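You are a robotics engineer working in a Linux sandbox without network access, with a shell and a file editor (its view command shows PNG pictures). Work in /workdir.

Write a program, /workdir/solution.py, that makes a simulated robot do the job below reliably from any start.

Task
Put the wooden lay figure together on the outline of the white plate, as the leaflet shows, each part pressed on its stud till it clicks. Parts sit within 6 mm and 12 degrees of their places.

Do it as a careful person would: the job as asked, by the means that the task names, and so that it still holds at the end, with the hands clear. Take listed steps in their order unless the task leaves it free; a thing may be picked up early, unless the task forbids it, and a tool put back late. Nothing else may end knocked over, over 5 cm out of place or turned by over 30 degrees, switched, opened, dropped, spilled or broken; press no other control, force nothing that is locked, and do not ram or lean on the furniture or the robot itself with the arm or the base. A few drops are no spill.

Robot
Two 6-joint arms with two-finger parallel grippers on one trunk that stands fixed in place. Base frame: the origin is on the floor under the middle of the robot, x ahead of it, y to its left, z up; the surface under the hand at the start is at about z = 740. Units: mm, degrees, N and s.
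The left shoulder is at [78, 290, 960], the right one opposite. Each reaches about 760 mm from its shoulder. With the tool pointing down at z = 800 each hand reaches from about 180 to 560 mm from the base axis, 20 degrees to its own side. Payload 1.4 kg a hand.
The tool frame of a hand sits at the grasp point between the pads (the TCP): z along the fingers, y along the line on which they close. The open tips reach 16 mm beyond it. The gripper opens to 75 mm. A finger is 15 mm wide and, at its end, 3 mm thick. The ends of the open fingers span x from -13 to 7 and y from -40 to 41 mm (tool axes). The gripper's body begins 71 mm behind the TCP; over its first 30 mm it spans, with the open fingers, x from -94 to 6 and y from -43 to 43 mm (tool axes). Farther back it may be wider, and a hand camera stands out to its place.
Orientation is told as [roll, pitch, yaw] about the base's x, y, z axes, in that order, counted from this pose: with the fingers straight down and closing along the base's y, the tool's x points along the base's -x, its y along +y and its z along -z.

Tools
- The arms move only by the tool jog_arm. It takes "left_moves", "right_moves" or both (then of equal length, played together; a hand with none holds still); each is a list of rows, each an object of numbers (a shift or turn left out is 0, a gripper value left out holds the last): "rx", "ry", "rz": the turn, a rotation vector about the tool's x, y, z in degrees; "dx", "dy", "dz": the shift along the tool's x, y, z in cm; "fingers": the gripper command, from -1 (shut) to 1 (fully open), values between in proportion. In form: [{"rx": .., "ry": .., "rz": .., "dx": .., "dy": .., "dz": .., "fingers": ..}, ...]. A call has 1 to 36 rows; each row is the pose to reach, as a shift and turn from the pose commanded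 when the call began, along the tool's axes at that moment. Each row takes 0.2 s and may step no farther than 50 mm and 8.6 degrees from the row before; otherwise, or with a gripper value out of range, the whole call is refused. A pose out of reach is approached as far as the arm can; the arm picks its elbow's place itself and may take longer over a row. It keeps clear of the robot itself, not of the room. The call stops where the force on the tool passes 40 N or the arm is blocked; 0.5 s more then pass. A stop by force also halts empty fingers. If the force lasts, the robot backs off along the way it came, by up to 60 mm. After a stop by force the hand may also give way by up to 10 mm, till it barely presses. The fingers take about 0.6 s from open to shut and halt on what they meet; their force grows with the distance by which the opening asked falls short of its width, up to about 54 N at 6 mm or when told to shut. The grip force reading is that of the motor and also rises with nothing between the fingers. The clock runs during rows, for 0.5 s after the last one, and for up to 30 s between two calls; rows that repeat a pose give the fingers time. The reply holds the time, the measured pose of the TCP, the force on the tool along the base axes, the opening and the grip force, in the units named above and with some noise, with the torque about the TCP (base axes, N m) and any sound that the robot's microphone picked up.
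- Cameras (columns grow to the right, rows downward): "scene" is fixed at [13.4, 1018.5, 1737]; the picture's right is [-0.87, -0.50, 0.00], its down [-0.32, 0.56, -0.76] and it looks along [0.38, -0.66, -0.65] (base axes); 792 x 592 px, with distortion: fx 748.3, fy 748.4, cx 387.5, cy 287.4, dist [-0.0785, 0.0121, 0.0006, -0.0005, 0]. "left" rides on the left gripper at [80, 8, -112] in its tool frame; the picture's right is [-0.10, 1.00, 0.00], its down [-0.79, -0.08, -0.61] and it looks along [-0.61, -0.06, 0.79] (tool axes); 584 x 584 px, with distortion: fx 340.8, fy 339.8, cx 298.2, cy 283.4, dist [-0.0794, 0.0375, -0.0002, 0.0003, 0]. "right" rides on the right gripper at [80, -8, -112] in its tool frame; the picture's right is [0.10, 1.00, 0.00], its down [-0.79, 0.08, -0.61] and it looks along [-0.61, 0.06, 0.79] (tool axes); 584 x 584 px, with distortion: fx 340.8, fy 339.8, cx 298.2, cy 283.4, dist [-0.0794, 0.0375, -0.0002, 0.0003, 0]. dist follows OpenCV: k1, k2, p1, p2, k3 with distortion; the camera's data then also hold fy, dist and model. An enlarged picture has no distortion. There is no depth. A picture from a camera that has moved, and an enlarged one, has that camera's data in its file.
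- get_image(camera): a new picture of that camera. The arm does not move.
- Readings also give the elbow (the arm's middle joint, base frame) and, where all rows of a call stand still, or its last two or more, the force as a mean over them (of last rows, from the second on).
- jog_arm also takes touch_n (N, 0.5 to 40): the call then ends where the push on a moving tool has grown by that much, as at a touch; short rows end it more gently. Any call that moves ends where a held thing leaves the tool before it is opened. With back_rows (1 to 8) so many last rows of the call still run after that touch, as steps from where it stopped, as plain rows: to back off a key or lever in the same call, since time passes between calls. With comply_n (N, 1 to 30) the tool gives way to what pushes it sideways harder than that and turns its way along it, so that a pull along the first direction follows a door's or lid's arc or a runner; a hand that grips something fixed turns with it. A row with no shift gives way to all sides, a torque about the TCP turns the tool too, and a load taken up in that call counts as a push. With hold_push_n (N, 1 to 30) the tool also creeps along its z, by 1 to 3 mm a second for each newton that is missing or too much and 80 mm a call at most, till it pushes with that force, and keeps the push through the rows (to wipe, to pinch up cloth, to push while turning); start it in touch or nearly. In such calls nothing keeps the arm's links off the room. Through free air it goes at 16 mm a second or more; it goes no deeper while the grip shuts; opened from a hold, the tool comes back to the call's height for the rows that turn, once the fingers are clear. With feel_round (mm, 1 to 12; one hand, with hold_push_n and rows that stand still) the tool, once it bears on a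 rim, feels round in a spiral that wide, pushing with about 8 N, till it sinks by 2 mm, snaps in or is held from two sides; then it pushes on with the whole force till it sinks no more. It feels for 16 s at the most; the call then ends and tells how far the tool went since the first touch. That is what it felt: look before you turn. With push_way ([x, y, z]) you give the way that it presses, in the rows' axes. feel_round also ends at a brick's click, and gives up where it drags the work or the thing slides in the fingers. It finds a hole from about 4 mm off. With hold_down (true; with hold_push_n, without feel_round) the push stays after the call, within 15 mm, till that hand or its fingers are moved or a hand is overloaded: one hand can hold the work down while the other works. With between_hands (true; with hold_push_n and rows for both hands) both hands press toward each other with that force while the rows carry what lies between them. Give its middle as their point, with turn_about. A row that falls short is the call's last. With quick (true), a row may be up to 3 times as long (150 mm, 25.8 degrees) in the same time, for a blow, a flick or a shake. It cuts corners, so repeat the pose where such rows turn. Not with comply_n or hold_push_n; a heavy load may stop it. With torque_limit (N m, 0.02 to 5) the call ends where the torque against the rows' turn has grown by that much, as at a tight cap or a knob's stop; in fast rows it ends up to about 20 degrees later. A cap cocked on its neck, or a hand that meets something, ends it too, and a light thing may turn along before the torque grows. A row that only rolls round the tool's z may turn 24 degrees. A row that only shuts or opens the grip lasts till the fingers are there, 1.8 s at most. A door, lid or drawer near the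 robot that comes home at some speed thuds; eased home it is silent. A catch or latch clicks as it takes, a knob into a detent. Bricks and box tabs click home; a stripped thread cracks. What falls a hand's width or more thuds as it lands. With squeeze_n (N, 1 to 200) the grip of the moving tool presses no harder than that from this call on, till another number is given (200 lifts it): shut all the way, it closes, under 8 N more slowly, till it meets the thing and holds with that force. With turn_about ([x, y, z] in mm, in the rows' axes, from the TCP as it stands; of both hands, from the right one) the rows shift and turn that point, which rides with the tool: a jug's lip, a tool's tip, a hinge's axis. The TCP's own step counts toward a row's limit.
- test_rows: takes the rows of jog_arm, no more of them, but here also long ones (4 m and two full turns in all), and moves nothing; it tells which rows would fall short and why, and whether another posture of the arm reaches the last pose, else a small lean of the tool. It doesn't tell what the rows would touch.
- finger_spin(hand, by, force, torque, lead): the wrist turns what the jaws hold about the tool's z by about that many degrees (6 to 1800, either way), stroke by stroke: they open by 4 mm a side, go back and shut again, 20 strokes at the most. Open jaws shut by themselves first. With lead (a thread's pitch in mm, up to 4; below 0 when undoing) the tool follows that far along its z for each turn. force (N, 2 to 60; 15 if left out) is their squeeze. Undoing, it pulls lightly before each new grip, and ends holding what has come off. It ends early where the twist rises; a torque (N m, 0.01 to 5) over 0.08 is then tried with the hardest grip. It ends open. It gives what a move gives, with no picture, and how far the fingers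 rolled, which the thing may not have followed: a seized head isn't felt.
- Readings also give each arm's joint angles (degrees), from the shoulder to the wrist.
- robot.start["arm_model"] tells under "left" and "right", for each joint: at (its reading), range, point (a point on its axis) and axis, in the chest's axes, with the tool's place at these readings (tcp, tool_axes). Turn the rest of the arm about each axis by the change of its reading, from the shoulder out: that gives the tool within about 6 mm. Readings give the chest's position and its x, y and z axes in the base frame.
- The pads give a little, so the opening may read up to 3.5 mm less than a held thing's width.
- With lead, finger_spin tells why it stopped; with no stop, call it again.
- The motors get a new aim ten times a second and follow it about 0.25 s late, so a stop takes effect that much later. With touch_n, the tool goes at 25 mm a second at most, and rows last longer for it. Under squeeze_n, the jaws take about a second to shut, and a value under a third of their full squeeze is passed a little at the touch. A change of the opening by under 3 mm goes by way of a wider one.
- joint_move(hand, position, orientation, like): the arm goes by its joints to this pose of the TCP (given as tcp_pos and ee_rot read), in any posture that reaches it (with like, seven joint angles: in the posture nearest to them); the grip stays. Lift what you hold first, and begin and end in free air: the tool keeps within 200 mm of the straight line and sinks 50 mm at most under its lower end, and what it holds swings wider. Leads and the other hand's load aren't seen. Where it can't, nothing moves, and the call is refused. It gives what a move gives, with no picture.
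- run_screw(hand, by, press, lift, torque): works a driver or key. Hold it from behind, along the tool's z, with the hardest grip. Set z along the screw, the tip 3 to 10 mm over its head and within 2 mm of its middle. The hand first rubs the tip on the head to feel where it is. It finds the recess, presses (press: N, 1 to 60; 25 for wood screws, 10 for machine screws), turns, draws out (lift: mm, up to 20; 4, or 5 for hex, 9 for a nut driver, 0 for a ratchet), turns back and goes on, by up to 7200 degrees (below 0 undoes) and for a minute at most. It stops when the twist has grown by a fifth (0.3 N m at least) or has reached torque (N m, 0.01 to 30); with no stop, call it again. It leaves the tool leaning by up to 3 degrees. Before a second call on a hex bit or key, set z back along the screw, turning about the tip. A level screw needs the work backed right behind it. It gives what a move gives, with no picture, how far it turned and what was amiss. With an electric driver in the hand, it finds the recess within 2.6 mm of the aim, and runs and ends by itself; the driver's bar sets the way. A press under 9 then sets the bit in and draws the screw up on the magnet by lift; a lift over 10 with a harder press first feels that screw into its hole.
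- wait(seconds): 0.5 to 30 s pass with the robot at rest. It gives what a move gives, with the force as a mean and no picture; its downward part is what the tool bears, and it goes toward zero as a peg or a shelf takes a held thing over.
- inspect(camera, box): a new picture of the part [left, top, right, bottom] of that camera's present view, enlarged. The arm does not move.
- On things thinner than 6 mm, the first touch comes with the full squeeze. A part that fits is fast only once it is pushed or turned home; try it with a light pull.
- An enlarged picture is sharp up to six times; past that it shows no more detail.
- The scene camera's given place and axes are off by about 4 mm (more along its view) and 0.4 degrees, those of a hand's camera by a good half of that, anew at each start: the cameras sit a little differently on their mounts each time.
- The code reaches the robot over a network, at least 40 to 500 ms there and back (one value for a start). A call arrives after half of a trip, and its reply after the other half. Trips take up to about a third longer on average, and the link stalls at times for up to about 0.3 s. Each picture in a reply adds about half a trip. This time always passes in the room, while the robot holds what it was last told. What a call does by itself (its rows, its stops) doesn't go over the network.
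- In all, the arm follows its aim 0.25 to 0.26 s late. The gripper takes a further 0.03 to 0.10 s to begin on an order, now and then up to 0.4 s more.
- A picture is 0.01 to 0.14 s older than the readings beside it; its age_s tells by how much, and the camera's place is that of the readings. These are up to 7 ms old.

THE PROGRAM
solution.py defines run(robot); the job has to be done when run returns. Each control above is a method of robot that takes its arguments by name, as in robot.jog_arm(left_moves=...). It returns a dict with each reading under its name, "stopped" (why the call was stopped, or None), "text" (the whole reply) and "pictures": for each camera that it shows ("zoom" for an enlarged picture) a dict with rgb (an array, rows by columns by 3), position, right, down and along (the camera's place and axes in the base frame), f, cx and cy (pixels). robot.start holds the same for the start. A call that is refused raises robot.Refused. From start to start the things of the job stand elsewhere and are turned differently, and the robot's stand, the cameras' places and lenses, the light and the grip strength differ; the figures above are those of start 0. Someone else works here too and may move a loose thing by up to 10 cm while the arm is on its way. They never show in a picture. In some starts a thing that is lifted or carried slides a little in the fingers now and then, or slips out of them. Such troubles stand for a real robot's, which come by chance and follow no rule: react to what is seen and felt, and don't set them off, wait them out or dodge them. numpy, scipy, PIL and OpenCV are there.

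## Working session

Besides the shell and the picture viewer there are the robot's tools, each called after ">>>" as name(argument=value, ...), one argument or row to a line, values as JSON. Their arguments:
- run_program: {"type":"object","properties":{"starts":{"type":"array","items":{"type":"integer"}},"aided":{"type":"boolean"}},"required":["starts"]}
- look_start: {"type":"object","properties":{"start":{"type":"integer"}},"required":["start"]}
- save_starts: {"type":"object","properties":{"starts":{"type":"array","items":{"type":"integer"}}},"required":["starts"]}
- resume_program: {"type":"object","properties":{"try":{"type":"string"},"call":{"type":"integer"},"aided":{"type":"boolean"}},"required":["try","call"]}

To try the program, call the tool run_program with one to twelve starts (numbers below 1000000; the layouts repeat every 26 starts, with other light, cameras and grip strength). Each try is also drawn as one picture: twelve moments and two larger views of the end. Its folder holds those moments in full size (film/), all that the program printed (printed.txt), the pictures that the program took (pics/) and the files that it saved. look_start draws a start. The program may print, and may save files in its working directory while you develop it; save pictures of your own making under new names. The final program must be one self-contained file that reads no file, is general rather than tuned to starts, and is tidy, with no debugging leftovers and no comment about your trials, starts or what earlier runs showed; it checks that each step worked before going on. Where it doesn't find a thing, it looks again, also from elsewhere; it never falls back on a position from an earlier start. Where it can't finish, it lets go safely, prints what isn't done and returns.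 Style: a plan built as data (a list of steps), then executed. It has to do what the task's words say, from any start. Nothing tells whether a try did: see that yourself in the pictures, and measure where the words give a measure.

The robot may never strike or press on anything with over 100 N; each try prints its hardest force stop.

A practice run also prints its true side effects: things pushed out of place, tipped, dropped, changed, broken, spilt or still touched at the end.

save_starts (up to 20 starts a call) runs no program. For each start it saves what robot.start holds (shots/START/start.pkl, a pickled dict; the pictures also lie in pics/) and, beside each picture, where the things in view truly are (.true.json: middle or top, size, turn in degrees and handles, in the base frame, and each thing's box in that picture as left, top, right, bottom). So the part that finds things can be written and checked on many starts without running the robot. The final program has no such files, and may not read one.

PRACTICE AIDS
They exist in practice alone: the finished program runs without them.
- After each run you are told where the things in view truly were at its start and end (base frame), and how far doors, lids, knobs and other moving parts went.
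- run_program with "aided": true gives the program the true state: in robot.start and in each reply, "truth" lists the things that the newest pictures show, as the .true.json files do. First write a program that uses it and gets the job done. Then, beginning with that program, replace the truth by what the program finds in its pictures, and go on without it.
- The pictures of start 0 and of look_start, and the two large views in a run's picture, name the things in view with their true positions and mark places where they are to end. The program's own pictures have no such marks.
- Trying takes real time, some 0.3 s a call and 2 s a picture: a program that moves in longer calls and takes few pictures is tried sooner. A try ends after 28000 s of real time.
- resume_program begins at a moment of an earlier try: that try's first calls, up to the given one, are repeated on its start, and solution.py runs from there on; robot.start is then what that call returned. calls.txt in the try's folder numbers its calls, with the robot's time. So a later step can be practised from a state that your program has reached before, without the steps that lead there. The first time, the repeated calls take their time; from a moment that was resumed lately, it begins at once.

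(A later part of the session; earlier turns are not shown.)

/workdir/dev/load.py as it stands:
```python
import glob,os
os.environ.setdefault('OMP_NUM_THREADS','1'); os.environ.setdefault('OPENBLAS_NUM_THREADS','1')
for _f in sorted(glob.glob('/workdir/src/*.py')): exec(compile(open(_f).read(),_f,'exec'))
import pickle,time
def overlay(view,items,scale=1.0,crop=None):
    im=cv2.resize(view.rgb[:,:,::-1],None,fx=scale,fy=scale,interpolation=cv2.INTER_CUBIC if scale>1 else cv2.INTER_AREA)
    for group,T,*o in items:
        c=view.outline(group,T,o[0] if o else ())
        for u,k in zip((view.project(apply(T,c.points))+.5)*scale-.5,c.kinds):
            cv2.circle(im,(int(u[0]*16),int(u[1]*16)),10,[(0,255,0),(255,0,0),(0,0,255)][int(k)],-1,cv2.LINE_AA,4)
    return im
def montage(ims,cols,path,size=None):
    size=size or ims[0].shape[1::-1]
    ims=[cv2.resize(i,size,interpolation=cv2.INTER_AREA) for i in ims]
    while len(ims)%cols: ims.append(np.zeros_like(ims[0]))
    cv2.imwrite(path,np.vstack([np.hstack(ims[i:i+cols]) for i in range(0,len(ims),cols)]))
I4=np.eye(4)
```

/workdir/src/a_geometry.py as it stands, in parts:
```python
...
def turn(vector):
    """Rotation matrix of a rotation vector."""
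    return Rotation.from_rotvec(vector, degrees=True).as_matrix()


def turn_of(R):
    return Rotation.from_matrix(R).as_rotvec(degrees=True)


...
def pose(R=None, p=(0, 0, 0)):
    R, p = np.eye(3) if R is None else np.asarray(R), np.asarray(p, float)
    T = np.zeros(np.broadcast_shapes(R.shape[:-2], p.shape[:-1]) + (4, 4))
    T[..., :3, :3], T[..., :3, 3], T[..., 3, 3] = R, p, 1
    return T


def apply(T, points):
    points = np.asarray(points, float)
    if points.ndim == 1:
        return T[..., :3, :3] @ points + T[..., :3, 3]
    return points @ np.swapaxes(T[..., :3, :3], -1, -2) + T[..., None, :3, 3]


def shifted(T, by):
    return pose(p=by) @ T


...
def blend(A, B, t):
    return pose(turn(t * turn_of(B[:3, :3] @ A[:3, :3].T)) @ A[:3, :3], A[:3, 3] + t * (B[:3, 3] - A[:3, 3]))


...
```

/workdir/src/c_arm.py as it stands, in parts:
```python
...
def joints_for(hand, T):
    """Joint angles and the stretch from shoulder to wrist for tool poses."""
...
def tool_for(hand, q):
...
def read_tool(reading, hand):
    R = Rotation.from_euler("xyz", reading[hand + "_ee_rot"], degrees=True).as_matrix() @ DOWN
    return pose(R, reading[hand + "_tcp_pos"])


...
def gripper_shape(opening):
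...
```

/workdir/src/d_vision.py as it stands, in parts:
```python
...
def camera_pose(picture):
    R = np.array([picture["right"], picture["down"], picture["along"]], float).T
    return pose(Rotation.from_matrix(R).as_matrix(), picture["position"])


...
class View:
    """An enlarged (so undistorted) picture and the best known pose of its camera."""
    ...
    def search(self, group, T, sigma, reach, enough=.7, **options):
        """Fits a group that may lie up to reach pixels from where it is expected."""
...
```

View /workdir/start0/pics/000_scene.png

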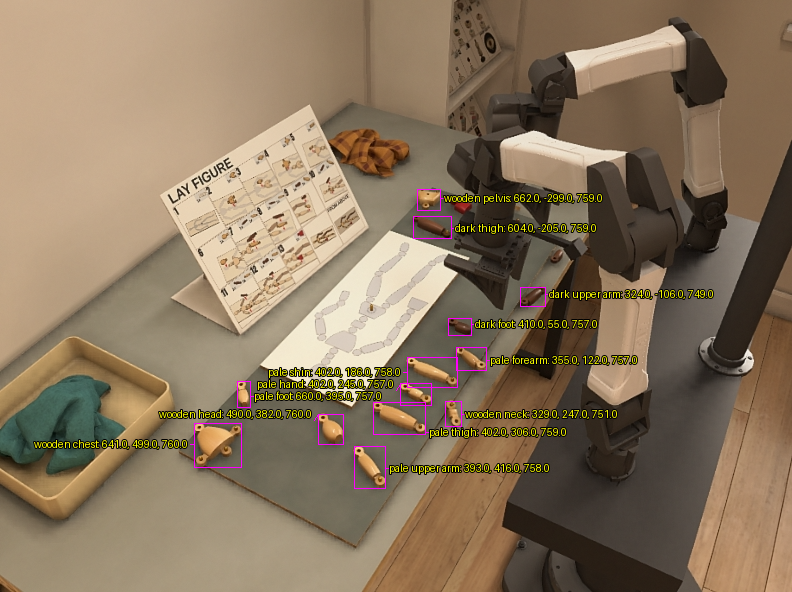

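```bash
cd /workdir; cat solution.py; cat dev/ex.py; cat tmp/err0.py; python -c "
import json
for s in (2,8):
    import glob
    f=sorted(glob.glob(f'shots/{s}/pics/*scene*.true.json'))[0]
    d=json.load(open(f))
    print(s, type(d))
    for t in (d if isinstance(d,list) else d.get('things',d)): print({k:v for k,v in t.items() if k!='box'})
" | cut -c1-220
```

```text
import sys; sys.path.insert(0,'/workdir/dev')
from ex import *
def run(robot):
    st=robot.start
    sc=st['pictures']['scene']; out=[]
    def mv(hand,P,R): return robot.joint_move(hand=hand,position=[float(v) for v in P],orientation=[float(v) for v in R2rpy(R)])
    # right hand camera looks at the left gripper
    cam=cam_in_tool(st,'right')
    for yaw,f in((0,1),(0,-.5),(90,-.5),(-90,1)):
        P=np.array([400,120,900.]); R=rpy2R([0,0,yaw]); r=mv('left',P,R)
        r=robot.jog_arm(left_moves=[{'fingers':f}]*3)
        if not out:
            for az in(90,75,60):
                Pr,Rr=view_pose('right',cam,P+[0,0,40],330,az,88,az,off=15); print(Pr,ik('right',Pr,Rr))
                if reach('right',Pr,Rr): break
            mv('right',Pr,Rr)
        r=robot.wait(seconds=.5)
        z=robot.inspect(camera='right',box=[170,60,430,320])['pictures']['zoom']
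        uv=project(sc,P+[0,0,50])[0]
        z2=robot.inspect(camera='scene',box=[int(uv[0]-100),int(uv[1]-75),int(uv[0]+100),int(uv[1]+75)])['pictures']['zoom']
        z3=robot.inspect(camera='left',box=[0,0,584,584])['pictures']['zoom']
        out.append(dict(pic=z,scene=z2,own=z3,read={k:v for k,v in r.items() if k.startswith('left')}))
    pickle.dump(out,open('grip.pkl','wb'))
    robot.jog_arm(left_moves=[{'fingers':1}]*3)
    mv('left',[250,450,960],R0); mv('right',[250,-450,960],R0)
    rng=np.random.default_rng(1); out=[]
    for hand,s in(('left',1),('right',-1)):
        n=0
        while n<22:
            P=np.array([528+rng.uniform(-70,70),-10+s*rng.uniform(-60,180),rng.uniform(815,870)])
            R=Rot.from_rotvec([*rng.uniform(-35,35,2),0],degrees=True).as_matrix()@rpy2R([0,0,rng.uniform(-150,150)])
            if not reach(hand,P,R,8): continue
            try: mv(hand,P,R)
            except robot.Refused: continue
            r=robot.wait(seconds=.5); n+=1
            z=robot.inspect(camera=hand,box=[100,0,500,400])['pictures']['zoom']
            out.append(dict(hand=hand,pic=z,P=P,R=R,read={k:v for k,v in r.items() if k.startswith(hand)}))
        mv(hand,[250,450*s,960],R0)
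    pickle.dump(dict(shots=out,start={k:v for k,v in st.items()}),open('views.pkl','wb'))
import numpy as np, cv2, pickle, json
from kin import *
LIM=np.array([[-148,173],[-88,118],[2,175],[-88,88],[2,178],[-118,118.]])
def reach(hand,P,R,m=3,Dmax=510):
    q,D=ik(hand,P,R)
    return D<Dmax and np.all(q>LIM[:,0]+m) and np.all(q<LIM[:,1]-m)
def cam_in_tool(start,hand):
    p=start['pictures'][hand]; R=rpy2R(start[hand+'_ee_rot'])
    return R.T@(np.array(p['position'])-start[hand+'_tcp_pos']), R.T@np.array([p['right'],p['down'],p['along']]).T
def project(p,X):
    X=np.atleast_2d(X); c=(X-p['position'])@np.array([p['right'],p['down'],p['along']]).T
    n=c[:,:2]/c[:,2:]
    if 'dist' in p:
        k1,k2,p1,p2,k3=p['dist']; r2=(n**2).sum(1); x,y=n.T; g=1+k1*r2+k2*r2**2+k3*r2**3
        n=np.stack([x*g+2*p1*x*y+p2*(r2+2*x*x),y*g+p1*(r2+2*y*y)+2*p2*x*y],1)
    return n*[p['f'],p.get('fy',p['f'])]+[p['cx'],p['cy']]
def backproject(p,uv,z):
    uv=np.atleast_2d(np.asarray(uv,float))
    K=np.array([[p['f'],0,p['cx']],[0,p.get('fy',p['f']),p['cy']],[0,0,1]])
    n=cv2.undistortPoints(uv[:,None],K,np.array(p.get('dist',np.zeros(5)),float))[:,0]
    d=np.c_[n,np.ones(len(n))]@np.array([p['right'],p['down'],p['along']])
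    return p['position']+d*((z-p['position'][2])/d[:,2])[:,None]
def view_pose(hand,cam,T,dist,az,el,roll=0,off=20):
    "camera looks at T along direction az (heading), el (deg from straight down)"
    cp,cR=cam
    d=np.array([np.cos(np.radians(az))*np.sin(np.radians(el)),np.sin(np.radians(az))*np.sin(np.radians(el)),-np.cos(np.radians(el))])
    dt=cR@np.array([0,-np.sin(np.radians(off)),np.cos(np.radians(off))])
    Rb=rot([0,0,1],roll)@R0
    v=Rb@dt; ax=np.cross(v,d); A=rot(ax,np.degrees(np.arctan2(np.linalg.norm(ax),v@d)))
    R=A@Rb
    return np.array(T)-dist*d-R@cp,R
import sys; sys.path.insert(0,'dev')
from load import *
for s in (2,8):
    D=pickle.load(open(f'runs/007_start{s}/views.pkl','rb')); st=D['start']
    Tp=pose(turn(-90*Z),[526,-12,757]); out=[]; ims=[]
    t=time.time()
    for sh in D['shots']:
        h=sh['hand']; mount=inv(read_tool(st,h))@camera_pose(st['pictures'][h])
        v=View(sh['pic']); v.blind=[(gripper_shape(75),inv(mount))]
        Tr=v.T@inv(mount); piv=apply(inv(Tp),Tr[:3,3])
        f=v.search([(PLATE,I4)],Tp,(4,4,4,12,12,12),70,pivot=piv)
        Tt=Tp@inv(f.T)@Tr; q=joints_for(h,Tr)[0]
        print(h,'%.2f %4.0f'%(f.share,f.seen),'q',q.round(),'rot',turn_of(Tt[:3,:3]@Tr[:3,:3].T).round(1),'pos',(Tt-Tr)[:3,3].round(1),'dq',(joints_for(h,Tt)[0]-q).round(1),'sd',np.sqrt(np.diag(f.spread)).round(2)[[0,3]]) if s==8 else 0
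        out.append((h,Tr,Tt,f.share,f.seen,f.spread,sh)); ims.append(overlay(v,[([(PLATE,I4)],f.T)]))
    print(time.time()-t,np.round([o[3] for o in out],2))
    pickle.dump(out,open(f'tmp/err{s}.pkl','wb'))
montage(ims[::5][:8],4,'tmp/p0.png',(480,480))
2 <class 'dict'>
{'name': 'wooden pelvis', 'centre': [626.0, -394.0, 759.0], 'size': [71.0, 54.0, 20.0], 'yaw': 127.0, 'tilt': 0, 'foot_top_z': [749.0, 769.0]}
{'name': 'wooden waist', 'centre': [402.0, -438.0, 758.0], 'size': [52.0, 26.0, 19.0], 'yaw': 5.0, 'tilt': 0, 'foot_top_z': [749.0, 768.0]}
{'name': 'wooden chest', 'centre': [652.0, 309.0, 757.0], 'size': [80.0, 93.0, 22.0], 'yaw': 95.0, 'tilt': 8, 'foot_top_z': [740.0, 775.0]}
{'name': 'wooden neck', 'centre': [398.0, 422.0, 757.0], 'size': [46.0, 18.0, 17.0], 'yaw': 81.0, 'tilt': 0, 'foot_top_z': [749.0, 766.0]}
{'name': 'wooden head', 'centre': [483.0, 408.0, 760.0], 'size': [55.0, 30.0, 22.0], 'yaw': 55.0, 'tilt': 0, 'foot_top_z': [749.0, 771.0]}
{'name': 'pale thigh', 'centre': [544.0, 404.0, 759.0], 'size': [97.0, 29.0, 20.0], 'yaw': 86.0, 'tilt': 0, 'foot_top_z': [749.0, 769.0]}
{'name': 'pale shin', 'centre': [352.0, 86.0, 758.0], 'size': [98.0, 21.0, 18.0], 'yaw': -177.0, 'tilt': 0, 'foot_top_z': [749.0, 767.0]}
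{'name': 'pale foot', 'centre': [518.0, 281.0, 757.0], 'size': [46.0, 27.0, 16.0], 'yaw': -84.0, 'tilt': 0, 'foot_top_z': [749.0, 765.0]}
{'name': 'pale upper arm', 'centre': [352.0, 265.0, 758.0], 'size': [66.0, 52.0, 18.0], 'yaw': -144.0, 'tilt': 0, 'foot_top_z': [749.0, 767.0]}
{'name': 'pale forearm', 'centre': [273.0, 55.0, 748.0], 'size': [70.0, 20.0, 17.0], 'yaw': -87.0, 'tilt': 0, 'foot_top_z': [740.0, 757.0]}
{'name': 'pale hand', 'centre': [352.0, 145.0, 757.0], 'size': [58.0, 16.0, 16.0], 'yaw': -180.0, 'tilt': 0, 'foot_top_z': [749.0, 765.0]}
{'name': 'dark thigh', 'centre': [352.0, -166.0, 759.0], 'size': [94.0, 42.0, 20.0], 'yaw': 162.0, 'tilt': 0, 'foot_top_z': [749.0, 769.0]}
{'name': 'dark shin', 'centre': [312.0, -274.0, 758.0], 'size': [97.0, 26.0, 18.0], 'yaw': 6.0, 'tilt': 0, 'foot_top_z': [749.0, 767.0]}
{'name': 'dark foot', 'centre': [361.0, -27.0, 757.0], 'size': [47.0, 25.0, 16.0], 'yaw': 22.0, 'tilt': 0, 'foot_top_z': [749.0, 765.0]}
{'name': 'dark upper arm', 'centre': [352.0, -105.0, 758.0], 'size': [64.0, 55.0, 18.0], 'yaw': 141.0, 'tilt': 0, 'foot_top_z': [749.0, 767.0]}
{'name': 'dark forearm', 'centre': [308.0, -396.0, 757.0], 'size': [67.0, 34.0, 17.0], 'yaw': 121.0, 'tilt': 0, 'foot_top_z': [749.0, 766.0]}
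8 <class 'dict'>
{'name': 'wooden pelvis', 'centre': [517.0, -426.0, 759.0], 'size': [71.0, 54.0, 20.0], 'yaw': 16.0, 'tilt': 0, 'foot_top_z': [749.0, 769.0]}
{'name': 'wooden waist', 'centre': [433.0, -337.0, 758.0], 'size': [52.0, 26.0, 19.0], 'yaw': -16.0, 'tilt': 0, 'foot_top_z': [749.0, 768.0]}
{'name': 'wooden chest', 'centre': [562.0, 310.0, 760.0], 'size': [80.0, 93.0, 22.0], 'yaw': -179.0, 'tilt': 0, 'foot_top_z': [749.0, 771.0]}
{'name': 'wooden neck', 'centre': [496.0, 441.0, 757.0], 'size': [46.0, 18.0, 17.0], 'yaw': 67.0, 'tilt': 0, 'foot_top_z': [749.0, 766.0]}
{'name': 'wooden head', 'centre': [345.0, 313.0, 760.0], 'size': [55.0, 30.0, 22.0], 'yaw': 34.0, 'tilt': 0, 'foot_top_z': [749.0, 771.0]}
{'name': 'pale thigh', 'centre': [419.0, 421.0, 759.0], 'size': [97.0, 29.0, 20.0], 'yaw': 141.0, 'tilt': 0, 'foot_top_z': [749.0, 769.0]}
{'name': 'pale shin', 'centre': [352.0, 86.0, 758.0], 'size': [98.0, 21.0, 18.0], 'yaw': -177.0, 'tilt': 0, 'foot_top_z': [749.0, 767.0]}
{'name': 'pale foot', 'centre': [297.0, 398.0, 757.0], 'size': [46.0, 27.0, 16.0], 'yaw': -169.0, 'tilt': 0, 'foot_top_z': [749.0, 765.0]}
{'name': 'pale upper arm', 'centre': [577.0, 412.0, 758.0], 'size': [66.0, 52.0, 18.0], 'yaw': -159.0, 'tilt': 0, 'foot_top_z': [749.0, 767.0]}
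{'name': 'pale forearm', 'centre': [345.0, 25.0, 757.0], 'size': [70.0, 20.0, 17.0], 'yaw': 38.0, 'tilt': 0, 'foot_top_z': [749.0, 766.0]}
{'name': 'pale hand', 'centre': [352.0, 145.0, 757.0], 'size': [58.0, 16.0, 16.0], 'yaw': -180.0, 'tilt': 0, 'foot_top_z': [749.0, 765.0]}
{'name': 'dark thigh', 'centre': [365.0, -220.0, 759.0], 'size': [94.0, 42.0, 20.0], 'yaw': 74.0, 'tilt': 0, 'foot_top_z': [749.0, 769.0]}
{'name': 'dark shin', 'centre': [263.0, -341.0, 749.0], 'size': [97.0, 26.0, 18.0], 'yaw': -87.0, 'tilt': 0, 'foot_top_z': [740.0, 758.0]}
{'name': 'dark foot', 'centre': [360.0, -45.0, 757.0], 'size': [47.0, 25.0, 16.0], 'yaw': 164.0, 'tilt': 0, 'foot_top_z': [749.0, 765.0]}
{'name': 'dark upper arm', 'centre': [352.0, -105.0, 758.0], 'size': [64.0, 55.0, 18.0], 'yaw': 141.0, 'tilt': 0, 'foot_top_z': [749.0, 767.0]}
{'name': 'dark forearm', 'centre': [628.0, -323.0, 757.0], 'size': [67.0, 34.0, 17.0], 'yaw': 82.0, 'tilt': 0, 'foot_top_z': [749.0, 766.0]}
```

View /workdir/tmp/leaf.png

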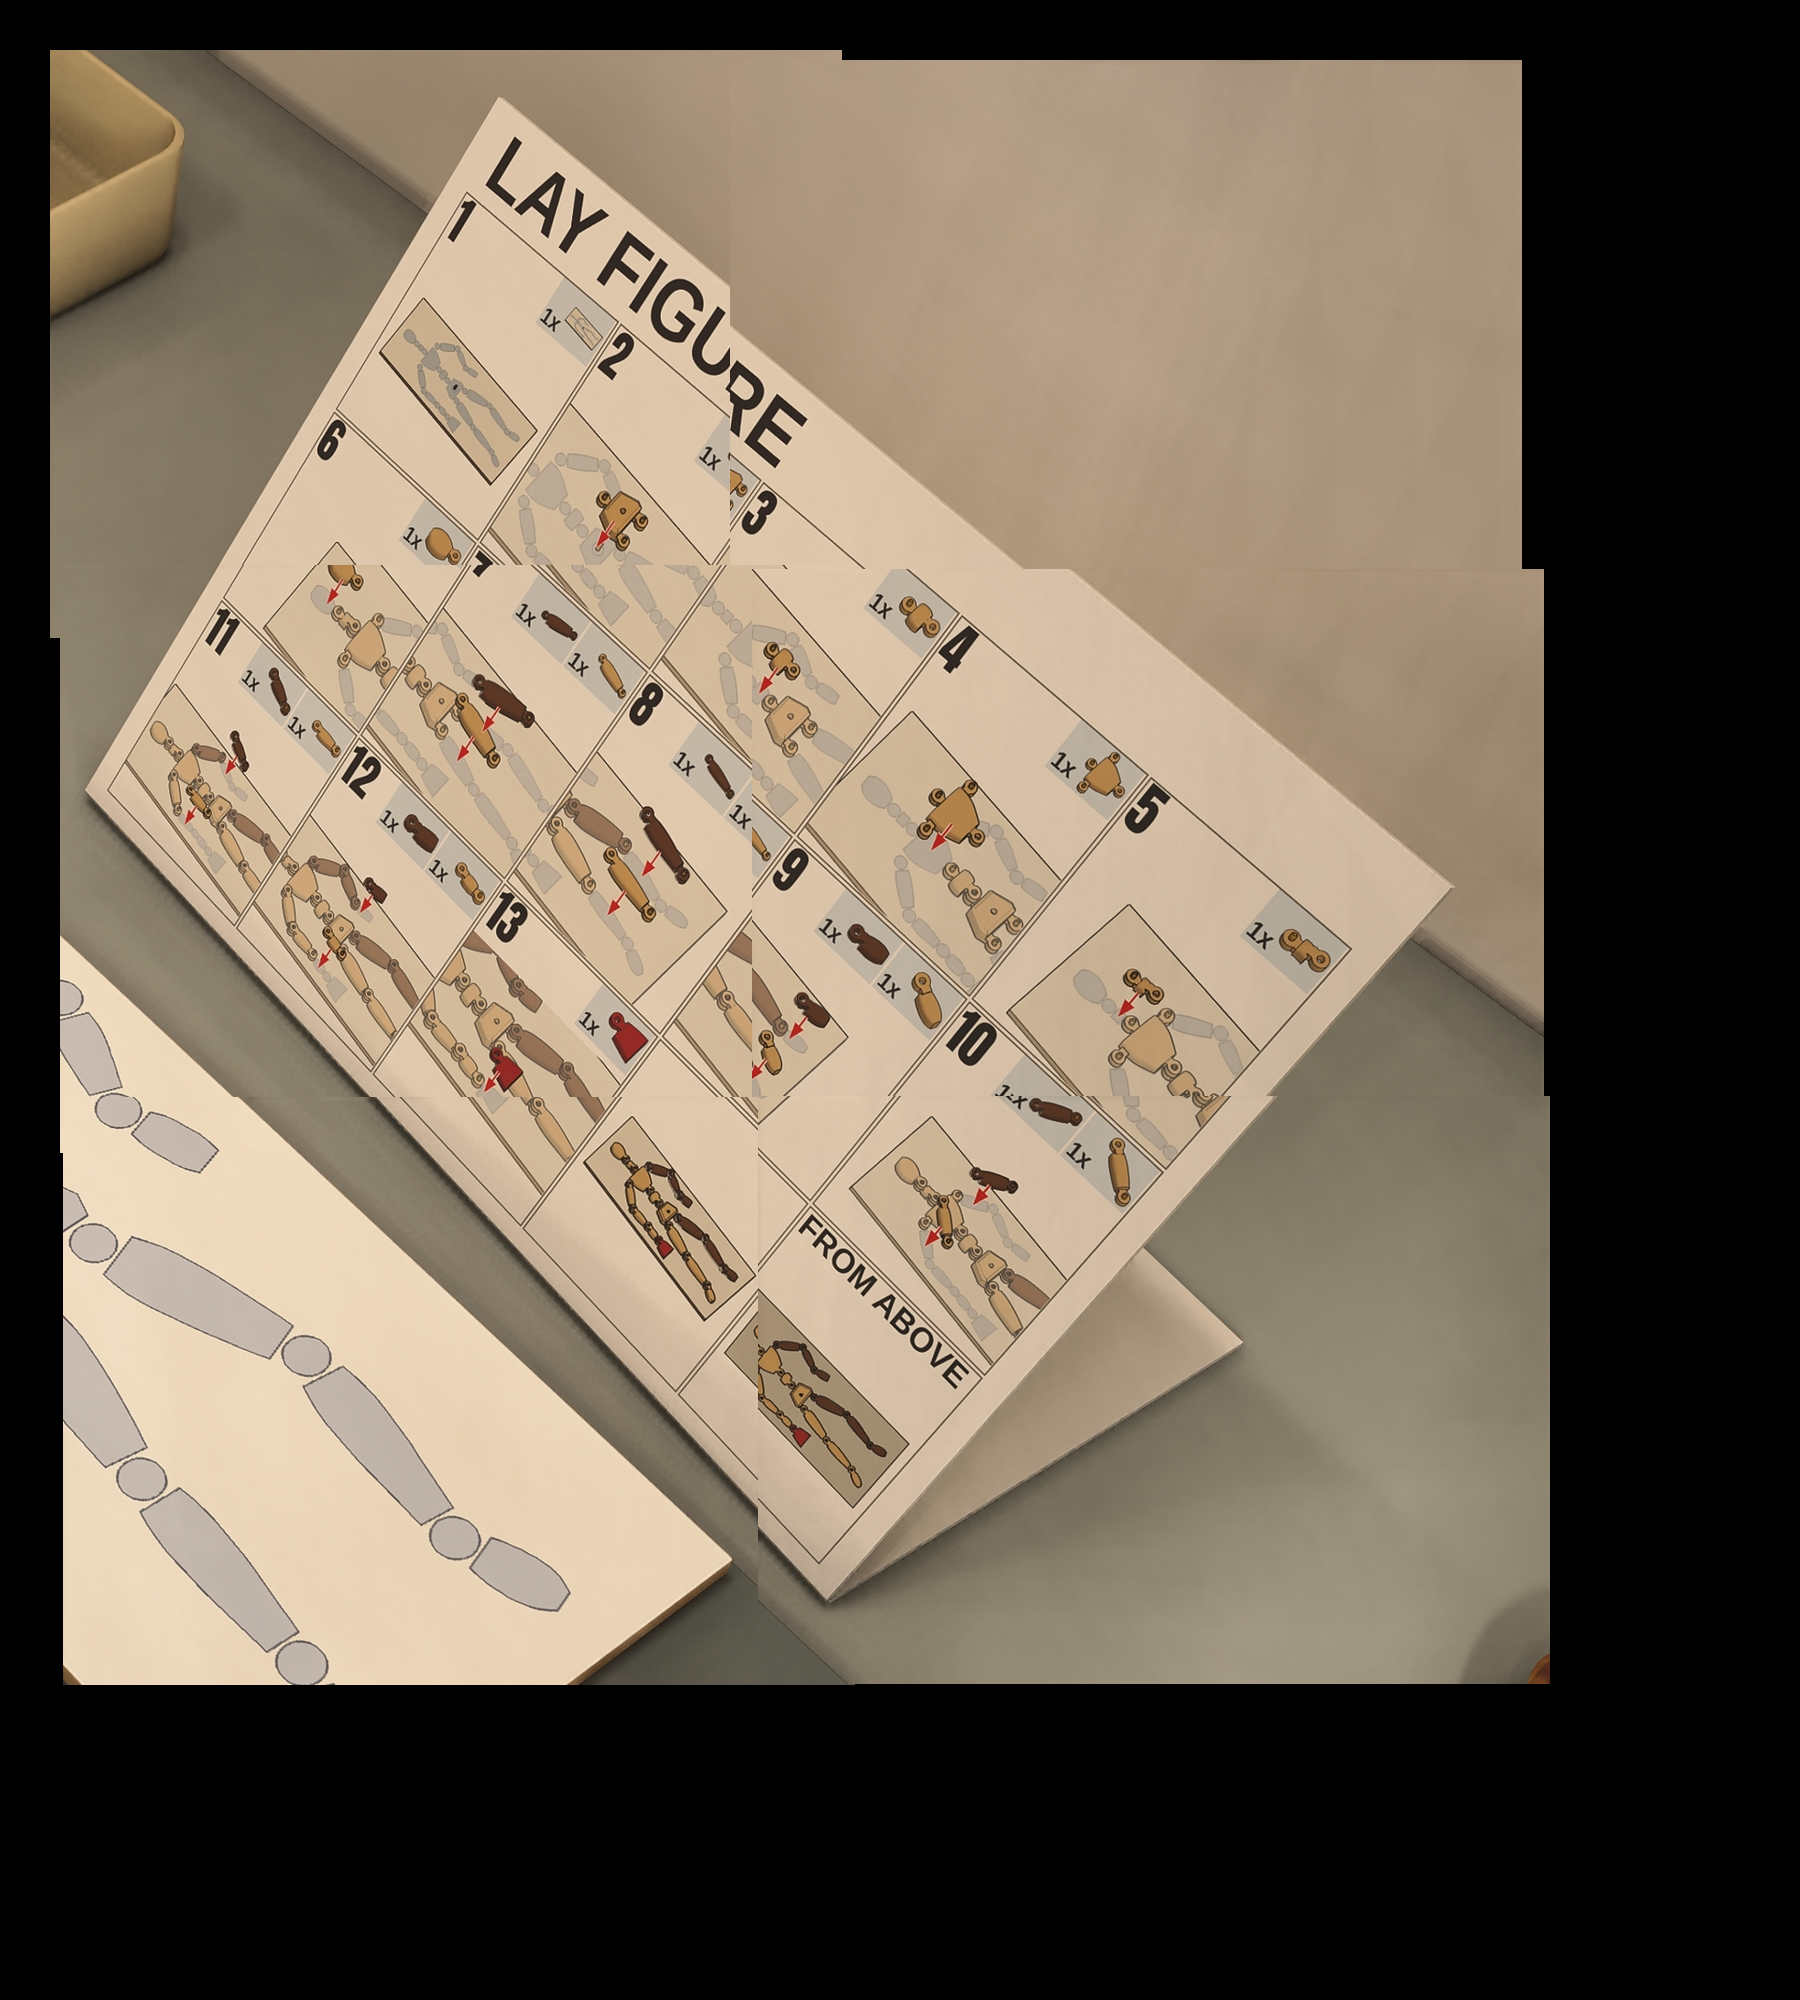

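```bash
cd /workdir; cat > tmp/err1.py <<'EOF'
import sys; sys.path.insert(0,'dev')
from load import *
np.set_printoptions(linewidth=200,suppress=True,precision=2)
def axes(hand,q):
    s=SIDE[hand]; out=[]
    p=np.array([60,300*s,960.]); out.append((p,-s*Z)); R=turn(-s*q[0]*Z); p=p+20*R[:,0]
    for angle,length in ((q[1],UPPER_ARM),(q[2]-ELBOW_OFFSET,FOREARM),(q[3]+ELBOW_OFFSET,WRIST_LINK)):
        out.append((p,R[:,1])); R=R@turn(angle*Y); p=p+length*R[:,2]
    out.append((p,-s*R[:,0])); R=R@turn(-s*(q[4]-90)*X); out.append((p,-s*R[:,2]))
    return out
def tw(p,a,at): return np.r_[a,np.radians(np.cross(a,at-p))]
for s in (2,8):
  D=pickle.load(open(f'tmp/err{s}.pkl','rb'))
  for hand in SIDE:
    rows=[d for d in D if d[0]==hand]
    E=[];F={}
    for h,Tr,Tt,*_ in rows:
        q=joints_for(h,Tr)[0]; P=Tr[:3,3]; ax=axes(h,q)
        assert gap(tool_for(h,q),Tr)[0]<.01
        E.append(np.r_[turn_of(Tt[:3,:3]@Tr[:3,:3].T),Tt[:3,3]-P])
        J=np.array([tw(p,a,P) for p,a in ax]).T
        com=P-110*Tr[:3,2]
        g=np.array([np.cross(com-p,-Z)@a for p,a in ax])/100
        f=dict(joint=J,sag=J[:,1:]*g[1:],tool=np.block([[Tr[:3,:3],np.zeros((3,3))],[np.zeros((3,3)),Tr[:3,:3]]]),
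               world=np.array([tw(np.array([526,-12,757]),a,P) for a in np.eye(3)]+[np.r_[0,0,0,a] for a in np.eye(3)]).T,
               gain=J*q/60, sgn=J[:,1:]*np.tanh(g[1:]*10), free=np.eye(6),
               wristrot=np.array([np.r_[a,0,0,0] for p,a in ax]).T,
               wristsag=np.array([np.r_[a,0,0,0] for p,a in ax]).T[:,1:]*g[1:])
        for k in f: F.setdefault(k,[]).append(f[k])
    E=np.array(E); W=np.array([3,3,3,1,1,1.])
    print(s,hand,'mean',E.mean(0),'sd',E.std(0))
    for ks in (['free'],['world','tool'],['joint'],['joint','tool'],['joint','world','tool'],['joint','sag','world','tool'],['joint','sag','gain','world','tool'],['joint','sag','sgn','world','tool'],['joint','sag','world','tool','wristrot']):
        A=np.concatenate([np.array(F[k]) for k in ks],2)
        def sol(A,E): 
            A2=(A*W[:,None]).reshape(-1,A.shape[2]); return np.linalg.solve(A2.T@A2+.02*np.eye(A2.shape[1]),A2.T@(E*W).ravel())
        x=sol(A,E); r=E-A@x
        loo=np.array([E[i]-A[i]@sol(np.delete(A,i,0),np.delete(E,i,0)) for i in range(len(E))])
        print('   ',ks,r.std(0),'loo',loo.std(0))
        if ks==['joint','sag','world','tool']: print('       ',x)
EOF
python tmp/err1.py
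```

```text
2 left mean [ -1.17   0.19   0.2   -2.63 -10.77  -2.22] sd [0.22 0.21 0.25 1.08 1.27 1.28]
    ['free'] [0.22 0.21 0.25 1.08 1.27 1.28] loo [0.23 0.22 0.26 1.13 1.33 1.34]
    ['world', 'tool'] [0.19 0.17 0.26 0.62 1.02 1.59] loo [0.21 0.19 0.27 0.7  1.15 1.7 ]
    ['joint'] [0.22 0.33 0.15 1.71 1.56 0.93] loo [0.23 0.34 0.15 1.82 1.63 0.98]
    ['joint', 'tool'] [0.24 0.36 0.15 1.12 1.06 0.62] loo [0.26 0.39 0.16 1.26 1.2  0.67]
    ['joint', 'world', 'tool'] [0.14 0.11 0.12 0.46 0.69 0.49] loo [0.16 0.12 0.13 0.52 0.78 0.57]
    ['joint', 'sag', 'world', 'tool'] [0.07 0.07 0.11 0.48 0.67 0.49] loo [0.09 0.08 0.12 0.57 0.77 0.59]
        [ 0.74 -0.08 -0.31 -0.68 -1.18 -0.35  0.01  0.07  0.38  0.53 -0.11  0.25  0.21  1.09  0.22 -0.37 -2.92  0.02  0.09 -0.54  0.7   1.15  0.6 ]
    ['joint', 'sag', 'gain', 'world', 'tool'] [0.06 0.05 0.1  0.38 0.67 0.49] loo [0.07 0.07 0.11 0.47 0.81 0.64]
    ['joint', 'sag', 'sgn', 'world', 'tool'] [0.08 0.07 0.11 0.46 0.66 0.48] loo [0.1  0.09 0.13 0.56 0.78 0.59]
    ['joint', 'sag', 'world', 'tool', 'wristrot'] [0.06 0.07 0.12 0.49 0.65 0.44] loo [0.07 0.09 0.13 0.59 0.76 0.57]
2 right mean [-0.09 -3.13  0.27 -4.12 -6.44  0.7 ] sd [0.47 0.29 0.28 1.17 1.51 2.62]
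    ['free'] [0.47 0.29 0.28 1.17 1.51 2.62] loo [0.49 0.3  0.29 1.23 1.58 2.74]
    ['world', 'tool'] [0.42 0.19 0.25 1.48 1.46 2.9 ] loo [0.46 0.21 0.27 1.66 1.66 3.13]
    ['joint'] [0.19 0.25 0.17 4.58 2.08 2.57] loo [0.2  0.26 0.18 4.92 2.18 2.72]
    ['joint', 'tool'] [0.24 0.19 0.12 4.29 2.35 2.45] loo [0.25 0.21 0.12 4.91 2.63 2.69]
    ['joint', 'world', 'tool'] [0.13 0.15 0.12 0.56 0.7  0.46] loo [0.14 0.16 0.13 0.66 0.84 0.55]
    ['joint', 'sag', 'world', 'tool'] [0.08 0.1  0.1  0.51 0.68 0.44] loo [0.09 0.12 0.11 0.62 0.82 0.55]
        [ -0.03  -0.54   0.77  -2.49   0.94  -0.42   0.28  -0.37   0.52   0.69  -0.09  -0.07  -1.16   0.24 -11.79  -7.32   5.1   -0.24   0.13   0.06   1.29  -0.62   1.34]
    ['joint', 'sag', 'gain', 'world', 'tool'] [0.07 0.09 0.09 0.57 0.61 0.41] loo [0.08 0.13 0.11 0.76 0.77 0.53]
    ['joint', 'sag', 'sgn', 'world', 'tool'] [0.08 0.11 0.1  0.5  0.68 0.44] loo [0.1  0.12 0.11 0.63 0.84 0.56]
    ['joint', 'sag', 'world', 'tool', 'wristrot'] [0.07 0.1  0.1  0.51 0.68 0.45] loo [0.09 0.13 0.11 0.64 0.84 0.6 ]
8 left mean [ 2.31  4.64 -1.8  -0.32  0.84 -7.73] sd [0.78 0.45 0.18 3.28 2.72 4.8 ]
    ['free'] [0.78 0.45 0.18 3.28 2.72 4.8 ] loo [0.82 0.47 0.19 3.44 2.85 5.03]
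    ['world', 'tool'] [0.65 0.32 0.21 3.01 2.37 3.68] loo [0.72 0.34 0.22 3.39 2.68 3.98]
    ['joint'] [0.19 0.28 0.13 3.99 2.65 1.63] loo [0.2  0.29 0.13 4.27 2.86 1.7 ]
    ['joint', 'tool'] [0.19 0.26 0.13 3.85 2.79 1.64] loo [0.2  0.29 0.13 4.39 3.23 1.82]
    ['joint', 'world', 'tool'] [0.16 0.15 0.11 1.33 0.81 0.49] loo [0.17 0.17 0.12 1.59 0.98 0.56]
    ['joint', 'sag', 'world', 'tool'] [0.15 0.1  0.1  0.95 0.71 0.59] loo [0.19 0.12 0.11 1.19 0.87 0.75]
        [-0.36  1.15 -1.83  6.03 -0.83 -1.38  0.04  0.07  0.89  0.43  0.01 -0.44 -0.56 -0.17 14.97 -9.96  1.51 -0.2   0.05  0.63 -0.26  0.98  0.09]
    ['joint', 'sag', 'gain', 'world', 'tool'] [0.13 0.11 0.12 0.8  0.63 0.56] loo [0.17 0.13 0.14 1.09 0.8  0.71]
    ['joint', 'sag', 'sgn', 'world', 'tool'] [0.15 0.1  0.1  0.95 0.71 0.57] loo [0.2  0.12 0.12 1.22 0.91 0.73]
    ['joint', 'sag', 'world', 'tool', 'wristrot'] [0.14 0.1  0.11 0.92 0.72 0.56] loo [0.18 0.12 0.12 1.19 0.91 0.76]
8 right mean [ -0.45   1.48  -1.76  -0.99 -13.7   -5.01] sd [0.44 0.85 0.23 3.92 2.32 2.2 ]
    ['free'] [0.44 0.85 0.23 3.92 2.32 2.2 ] loo [0.46 0.89 0.24 4.1  2.43 2.3 ]
    ['world', 'tool'] [0.35 0.2  0.16 1.07 1.12 1.32] loo [0.38 0.22 0.17 1.21 1.26 1.42]
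    ['joint'] [0.24 0.44 0.19 4.13 2.43 1.62] loo [0.26 0.47 0.2  4.39 2.55 1.73]
    ['joint', 'tool'] [0.27 0.52 0.14 2.18 1.32 0.68] loo [0.3  0.57 0.15 2.43 1.51 0.74]
    ['joint', 'world', 'tool'] [0.14 0.15 0.12 0.57 0.59 0.43] loo [0.16 0.18 0.13 0.69 0.7  0.5 ]
    ['joint', 'sag', 'world', 'tool'] [0.08 0.1  0.1  0.46 0.62 0.43] loo [0.1  0.13 0.11 0.57 0.75 0.54]
        [-1.42  0.19  0.25  1.53  0.07  2.24  0.14 -0.12  0.48  0.73 -0.24 -0.09 -0.92  1.59 -0.15 -0.46  3.41 -0.23  0.08 -0.03 -1.88  2.95 -0.03]
    ['joint', 'sag', 'gain', 'world', 'tool'] [0.08 0.09 0.07 0.48 0.58 0.42] loo [0.1  0.13 0.09 0.67 0.71 0.54]
    ['joint', 'sag', 'sgn', 'world', 'tool'] [0.08 0.11 0.09 0.45 0.62 0.43] loo [0.11 0.13 0.11 0.58 0.78 0.54]
    ['joint', 'sag', 'world', 'tool', 'wristrot'] [0.07 0.09 0.1  0.46 0.61 0.43] loo [0.09 0.12 0.11 0.6  0.75 0.55]
```

```bash
cd /workdir; cat > src/e_motion.py <<'EOF'
# ------------------------------------------------------------------------------------------ moving the arms

WORK_POINT = np.array([480., 0, 800])


def joint_axes(hand, q):
    """A point on each joint's axis, and the axis."""
    s = SIDE[hand]
    R = turn(-s * q[0] * Z)
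    points, axes = [np.array([60., 300 * s, 960])], [-s * Z]
    p = points[0] + 20 * R[:, 0]
    for angle, length in ((q[1], UPPER_ARM), (q[2] - ELBOW_OFFSET, FOREARM), (q[3] + ELBOW_OFFSET, WRIST_LINK)):
        points.append(p), axes.append(R[:, 1])
        R = R @ turn(angle * Y)
        p = p + length * R[:, 2]
    return np.array(points + [p, p]), np.array(axes + [-s * R[:, 0], -s * R @ turn(-s * (q[4] - 90) * X)[:, 2]])


def twists(points, axes, at):
    """Turn and shift of the point at, for one degree about each axis."""
    return np.c_[axes, np.radians(np.cross(axes, at - points))].T


def twisted(T, twist):
    return pose(turn(twist[:3]) @ T[:3, :3], T[:3, 3] + twist[3:])


def twist_between(A, B):
    return np.r_[turn_of(B[:3, :3] @ A[:3, :3].T), B[:3, 3] - A[:3, 3]]


class Fault:
    """A Kalman filter for how the true tool differs from the read one.

    Its state: joint offsets, sag under weight, the base's and the tool's mounting, and the play in the joints.
    """

    SPREAD = np.array([1.2, 1, 1.2, 3, 1.2, 1.5] + [.2] * 6 + [1, 1, 1, 8, 8, 6] + [.3, .3, .3, 1.5, 1.5, 1.5] + [.1] * 6)

    def __init__(self, hand):
        self.hand = hand
        self.state, self.spread = np.zeros(30), np.diag(self.SPREAD ** 2)
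        self.state[9:11] = .55
        usual = pose(DOWN, WORK_POINT + [0, 150 * SIDE[hand], 0])
        self.usual = twists(*joint_axes(hand, joints_for(hand, usual)[0]), usual[:3, 3])
        self.usual[:3] = 0
        self.joints = np.zeros(6)

    def effects(self, read):
        points, axes = joint_axes(self.hand, joints_for(self.hand, read)[0])
        tcp = read[:3, 3]
        joints = twists(points, axes, tcp)
        load = (np.cross(tcp - 110 * read[:3, 2] - points, -Z) * axes).sum(1) / 100
        base = np.c_[twists(WORK_POINT, np.eye(3), tcp), np.eye(6)[:, 3:]]
        return np.c_[joints - self.usual, joints * load, base, np.kron(np.eye(2), read[:3, :3]), joints]

    def true(self, read):
        return twisted(read, self.effects(read) @ self.state)

    def read(self, true):
        read = true
        for _ in range(3):
            read = twisted(true, -self.effects(read) @ self.state)
        return read

    def doubt(self, read):
        H = self.effects(read)
        return H @ self.spread @ H.T

    def moved(self, read):
        joints = joints_for(self.hand, read)[0]
        kept = np.r_[np.ones(24), np.exp(-np.abs(joints - self.joints) / 1.5)]
        self.state, self.joints = self.state * kept, joints
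        self.spread = self.spread * np.outer(kept, kept) + np.diag(self.SPREAD ** 2 * (1 - kept ** 2))

    def learn(self, read, true, noise, rows=np.eye(6)):
        """Takes in a sighting of the tool; rows picks what the sighting tells."""
        H = rows @ self.effects(read)
        gain = self.spread @ H.T @ inv(H @ self.spread @ H.T + rows @ noise @ rows.T)
        self.state = self.state + gain @ rows @ twist_between(self.true(read), true)
        self.spread = self.spread - gain @ H @ self.spread


class Arm:
    """One arm, moved in true poses as far as its fault is known."""

    def __init__(self, robot, hand):
        self.robot, self.hand, self.fault = robot, hand, Fault(hand)
        self.take(robot.start)
        self.mount = inv(self.read) @ camera_pose(robot.start["pictures"][hand])

    def take(self, reply):
        self.reply, self.read, self.width = reply, read_tool(reply, self.hand), reply[self.hand + "_width"]
        self.fault.moved(self.read)
        return reply

    @property
    def tool(self):
        return self.fault.true(self.read)

    def jog(self, path, opening=None, **options):
        """Runs through read poses that lie one row apart."""
        for first in range(0, len(path), 36):
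            rows, back = [], inv(self.read if first == 0 else path[first - 1])
            for T in path[first:first + 36]:
                step = back @ T
                row = dict(zip(("rx", "ry", "rz", "dx", "dy", "dz"), [*turn_of(step[:3, :3]), *step[:3, 3] / 10]))
                if opening is not None:
                    row["fingers"] = np.clip(opening / FULL_OPENING * 2 - 1, -1, 1)
                rows.append({key: round(float(value), 4) for key, value in row.items()})
            if self.take(self.robot.jog_arm(**{self.hand + "_moves": rows}, **options))["stopped"]:
                break
        return self.reply

    def line(self, *targets, pace=35., **options):
        """Moves straight through the targets, at most pace mm to a row."""
        path = [self.read]
        for target in targets:
            start, end = path[-1], self.fault.read(target)
            distance, angle = gap(start, end)
            n = int(max(distance / pace, angle / 7)) + 1
            path += [blend(start, end, (i + 1) / n) for i in range(n)]
        return self.jog(path[1:], **options)

    def grip(self, opening, **options):
        return self.jog([self.read] * 2, opening, **options)

    def look(self, box):
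        reply = self.take(self.robot.inspect(camera=self.hand, box=[int(b) for b in box]))
        view = View(reply["pictures"]["zoom"], self.tool @ self.mount)
        view.blind = [(gripper_shape(round(self.width)), inv(self.mount))]
        return view
EOF
cat > dev/aid.py <<'EOF'
from load import *
np.set_printoptions(linewidth=200,suppress=True,precision=1)
def truth_pose(t):
    name={'red handbag':'red bag'}.get(t['name'],t['name']); p=PARTS[name]
    c=p.corners@p.seat[:3,:3].T; mid=(c.min(0)+c.max(0))/2
    R=turn(Z*t['yaw']); return name,pose(R@p.seat[:3,:3],np.array(t['centre'])-R@mid)
def truths(r): return {t['name']:t for t in r.get('truth',[])}
def tshow(r,*names):
    d=truths(r)
    for n in names:
        t=d.get(n); print('   truth',n,t and (t['centre'],t['yaw'],t['tilt'],t['foot_top_z']))
def swing(arm,T):
    a,b=joints_for(arm.hand,arm.read)[0],joints_for(arm.hand,arm.fault.read(T))[0]
    n=1
    while True:
        path=[tool_for(arm.hand,a+(b-a)*i/n) for i in range(n+1)]
        if all(gap(u,v)[0]<45 and gap(u,v)[1]<8 for u,v in zip(path,path[1:])): break
        n+=1
    return arm.jog(path[1:])
def see_plate(arm,Tp,box=(100,0,500,400),reach=70,others=(),blind=()):
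    v=arm.look(box); v.blind+=list(blind); Tt=arm.tool; piv=apply(inv(Tp),Tt[:3,3])
    f=v.search([(PLATE,I4)],Tp,(4,4,4,12,12,12),reach,pivot=piv,others=others)
    true=Tp@inv(f.T)@Tt
    print('  plate share %.2f seen %.0f off'%(f.share,f.seen),twist_between(Tt,true))
    if f.share>.6 and f.seen>150:
        arm.fault.learn(arm.read,true,f.spread*4+np.diag([.01,.01,.01,.03,.03,.03])**2); v.T=arm.tool@arm.mount
    return v,f
def grasp_pose(x,z,pitch=0,roll=0,yaw=0,flip=False,y=0):
    "tool in the part frame; (x,y,z) is where the middle of the finger tips lies"
    R=turn(Z*yaw)@turn(X*roll)@turn(Y*pitch)@turn(Z*180*flip)@DOWN
    return pose(R,np.array([x,y,z])-R@[1.2,0,FINGER_TIP])
def forces(arm): return np.array(arm.reply[arm.hand+'_wrist_force'])
N=[0]
def save(v,items,name):
    N[0]+=1; cv2.imwrite('%02d_%s.png'%(N[0],name),overlay(v,items,1.0))
EOF
cat > solution.py <<'EOF'
import sys; sys.path.insert(0,'/workdir/dev')
from aid import *
def run(robot):
    L,R=Arm(robot,'left'),Arm(robot,'right')
    Tp=pose(turn(-90*Z),[526,-8,757])
    swing(L,pose(DOWN,[250,450,960]))
    for P,rv,yaw in (([480,-60,860],[0,0,0],0),([520,-100,850],[0,0,0],90),([520,-60,850],[20,-25,0],60)):
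        swing(R,pose(turn(rv)@turn(Z*yaw)@DOWN,P)); see_plate(R,Tp)
    # small moves
    T=pose(turn(Z*90)@DOWN,[520,-60,830]); swing(R,T); print(R.reply['text'])
    for d in ([0,0,0],[1,0,0],[1,0,0],[1,0,0],[-1,0,0],[-1,0,0],[-1,0,0],[-1,0,0],[0,1,0],[0,1,0],[0,1,0],[0,-1,0],[0,-1,0],[0,-1,0],[0,0,-2],[0,0,-2],[0,0,-2],[0,0,-2],[0,0,2],[0,0,2],[0,0,2],[0,0,2],[0,0,-10],[0,0,10],[0,0,-10],[0,0,0]):
        a=R.read; R.jog([shifted(a,d)]*2); print(d,twist_between(a,R.read).round(2).tolist(),forces(R))
    part=PARTS['wooden pelvis']; name,Pp=truth_pose(truths(robot.start)['wooden pelvis'])
    for flip in (0,1):
        G=grasp_pose(6,3,flip=flip); print(flip,joints_for('right',Pp@G),joints_for('right',Tp@G))
    G=min((grasp_pose(6,3,flip=f) for f in (0,1)),key=lambda G:max(abs(joints_for('right',T@G)[0][5]) for T in (Pp,Tp)))
    swing(R,shifted(R.tool,[0,0,80])); swing(R,shifted(Pp@G,[0,0,100])); R.line(shifted(Pp@G,[0,0,45]))
    for h in (45,28):
        R.line(shifted(Pp@G,[0,0,h]))
        v=R.look((100,0,500,400)); f=v.search([(part,I4)],Pp,(3,3,5,10,10,10),70); save(v,[([(part,I4)],f.T)],'pick')
        print('part',f.share,f.seen,twist_between(Pp,f.T),np.sqrt(np.diag(f.spread))); Pp=f.T
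    R.line(shifted(Pp@G,[0,0,28])); R.line(Pp@G,pace=8); print('at',twist_between(Pp@G,R.tool),forces(R))
    R.line(Pp@G); print('at',twist_between(Pp@G,R.tool),forces(R))
    R.grip(0); print(R.reply['text'])
    R.line(shifted(R.tool,[0,0,60])); 
    v=R.look((150,100,450,400)); f=v.search([(part,I4)],R.tool@inv(G),(5,5,5,4,4,4),40); save(v,[([(part,I4)],f.T)],'held'); tshow(R.reply,'wooden pelvis')
    print('held',f.share,f.seen,twist_between(R.tool@inv(G),f.T),np.sqrt(np.diag(f.spread)).round(2).tolist()); G=inv(f.T)@R.tool
    swing(R,shifted(Tp@G,[0,0,70]))
    for h in (35,22,22,20):
        R.line(shifted(Tp@G,[0,0,h]),pace=8); 
        v,f=see_plate(R,Tp,blind=[(part,inv(G@R.mount))],reach=20)
        f=v.fit([(part,I4)],R.tool@inv(G),(3,3,3,2,2,2)); G=inv(f.T)@R.tool
        print(h,'part',f.share,twist_between(Tp,f.T)); save(v,[([(part,I4)],f.T),([(PLATE,I4)],Tp,[(part,f.T)])],'over')
    for h in (17,14,11,8,5,2,0,-2,-4,-6):
        R.line(shifted(Tp@G,[0,0,h]),pace=2); print(h,twist_between(Tp@G,R.tool),forces(R),R.reply['stopped'],[l for l in R.reply['text'].split('\n') if 'ound' in l or 'click' in l])
        if R.reply['stopped'] or 'click' in R.reply['text']: break
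    print(R.reply['text'])
    v=R.look((100,0,500,400)); save(v,[],'pressed'); tshow(R.reply,'wooden pelvis')
    R.grip(75); R.line(shifted(R.tool,[0,0,40]))
    v,f=see_plate(R,Tp,others=[(part,Tp)]); f=v.fit([(part,I4)],Tp,(3,3,3,2,2,2)); print('end',f.share,twist_between(Tp,f.T)); save(v,[([(part,I4)],f.T)],'end'); tshow(R.reply,'wooden pelvis')
EOF
python -c "import solution"
```

```text
(no output)
```

>>> run_program(
  starts=[8],
  aided=true,
)

```text
start 8: the program crashed; ended at 4 s after 3 calls; force stops 0; side effects: none; picture: runs/008_start8/film.png
truly, at the start (base frame, mm): wooden pelvis middle [517.0, -426.0, 759.0], turned 16.0 degrees; wooden waist middle [433.0, -337.0, 758.0], turned -16.0 degrees; wooden chest middle [562.0, 310.0, 760.0], turned -179.0 degrees; wooden neck middle [496.0, 441.0, 757.0], turned 67.0 degrees; wooden head middle [345.0, 313.0, 760.0], turned 34.0 degrees; pale thigh middle [419.0, 421.0, 759.0], turned 141.0 degrees; pale shin middle [352.0, 86.0, 758.0], turned -177.0 degrees; pale foot middle [297.0, 398.0, 757.0], turned -169.0 degrees; pale upper arm middle [577.0, 412.0, 758.0], turned -159.0 degrees; pale forearm middle [345.0, 25.0, 757.0], turned 38.0 degrees; pale hand middle [352.0, 145.0, 757.0], turned -180.0 degrees; dark thigh middle [365.0, -220.0, 759.0], turned 74.0 degrees; dark shin middle [263.0, -341.0, 749.0], turned -87.0 degrees; dark foot middle [360.0, -45.0, 757.0], turned 164.0 degrees; dark upper arm middle [352.0, -105.0, 758.0], turned 141.0 degrees; dark forearm middle [628.0, -323.0, 757.0], turned 82.0 degrees
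truly, at the end (base frame, mm): wooden pelvis middle [517.0, -426.0, 759.0], turned 16.0 degrees; wooden waist middle [433.0, -337.0, 758.0], turned -16.0 degrees; wooden chest middle [562.0, 310.0, 760.0], turned -179.0 degrees; wooden neck middle [496.0, 441.0, 757.0], turned 67.0 degrees; wooden head middle [345.0, 313.0, 760.0], turned 34.0 degrees; pale thigh middle [419.0, 421.0, 759.0], turned 141.0 degrees; pale shin middle [352.0, 86.0, 758.0], turned -177.0 degrees; pale foot middle [297.0, 398.0, 757.0], turned -169.0 degrees; pale upper arm middle [577.0, 412.0, 758.0], turned -159.0 degrees; pale forearm middle [345.0, 25.0, 757.0], turned 38.0 degrees; pale hand middle [352.0, 145.0, 757.0], turned -180.0 degrees; dark thigh middle [365.0, -220.0, 759.0], turned 74.0 degrees; dark shin middle [263.0, -341.0, 749.0], turned -87.0 degrees; dark upper arm middle [352.0, -105.0, 758.0], turned 141.0 degrees; dark forearm middle [628.0, -323.0, 757.0], turned 82.0 degrees; dark hand middle [406.0, -459.0, 757.0], turned 88.0 degrees
Traceback (most recent call last):
  File "solution.py", line 8, in run
    swing(R,pose(turn(rv)@turn(Z*yaw)@DOWN,P)); see_plate(R,Tp)
                                                ~~~~~~~~~^^^^^^
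  File "/workdir/dev/aid.py", line 21, in see_plate
    v=arm.look(box); v.blind+=list(blind); Tt=arm.tool; piv=apply(inv(Tp),Tt[:3,3])
  File "/workdir/src/e_motion.py", line 129, in look
    reply = self.take(self.robot.inspect(camera=self.hand, box=[int(b) for b in box]))
  File "/workdir/src/e_motion.py", line 93, in take
    self.reply, self.read, self.width = reply, read_tool(reply, self.hand), reply[self.hand + "_width"]
                                               ~~~~~~~~~^^^^^^^^^^^^^^^^^^
  File "/workdir/src/c_arm.py", line 46, in read_tool
    R = Rotation.from_euler("xyz", reading[hand + "_ee_rot"], degrees=True).as_matrix() @ DOWN
                                   ~~~~~~~^^^^^^^^^^^^^^^^^^
KeyError: 'right_ee_rot'
```

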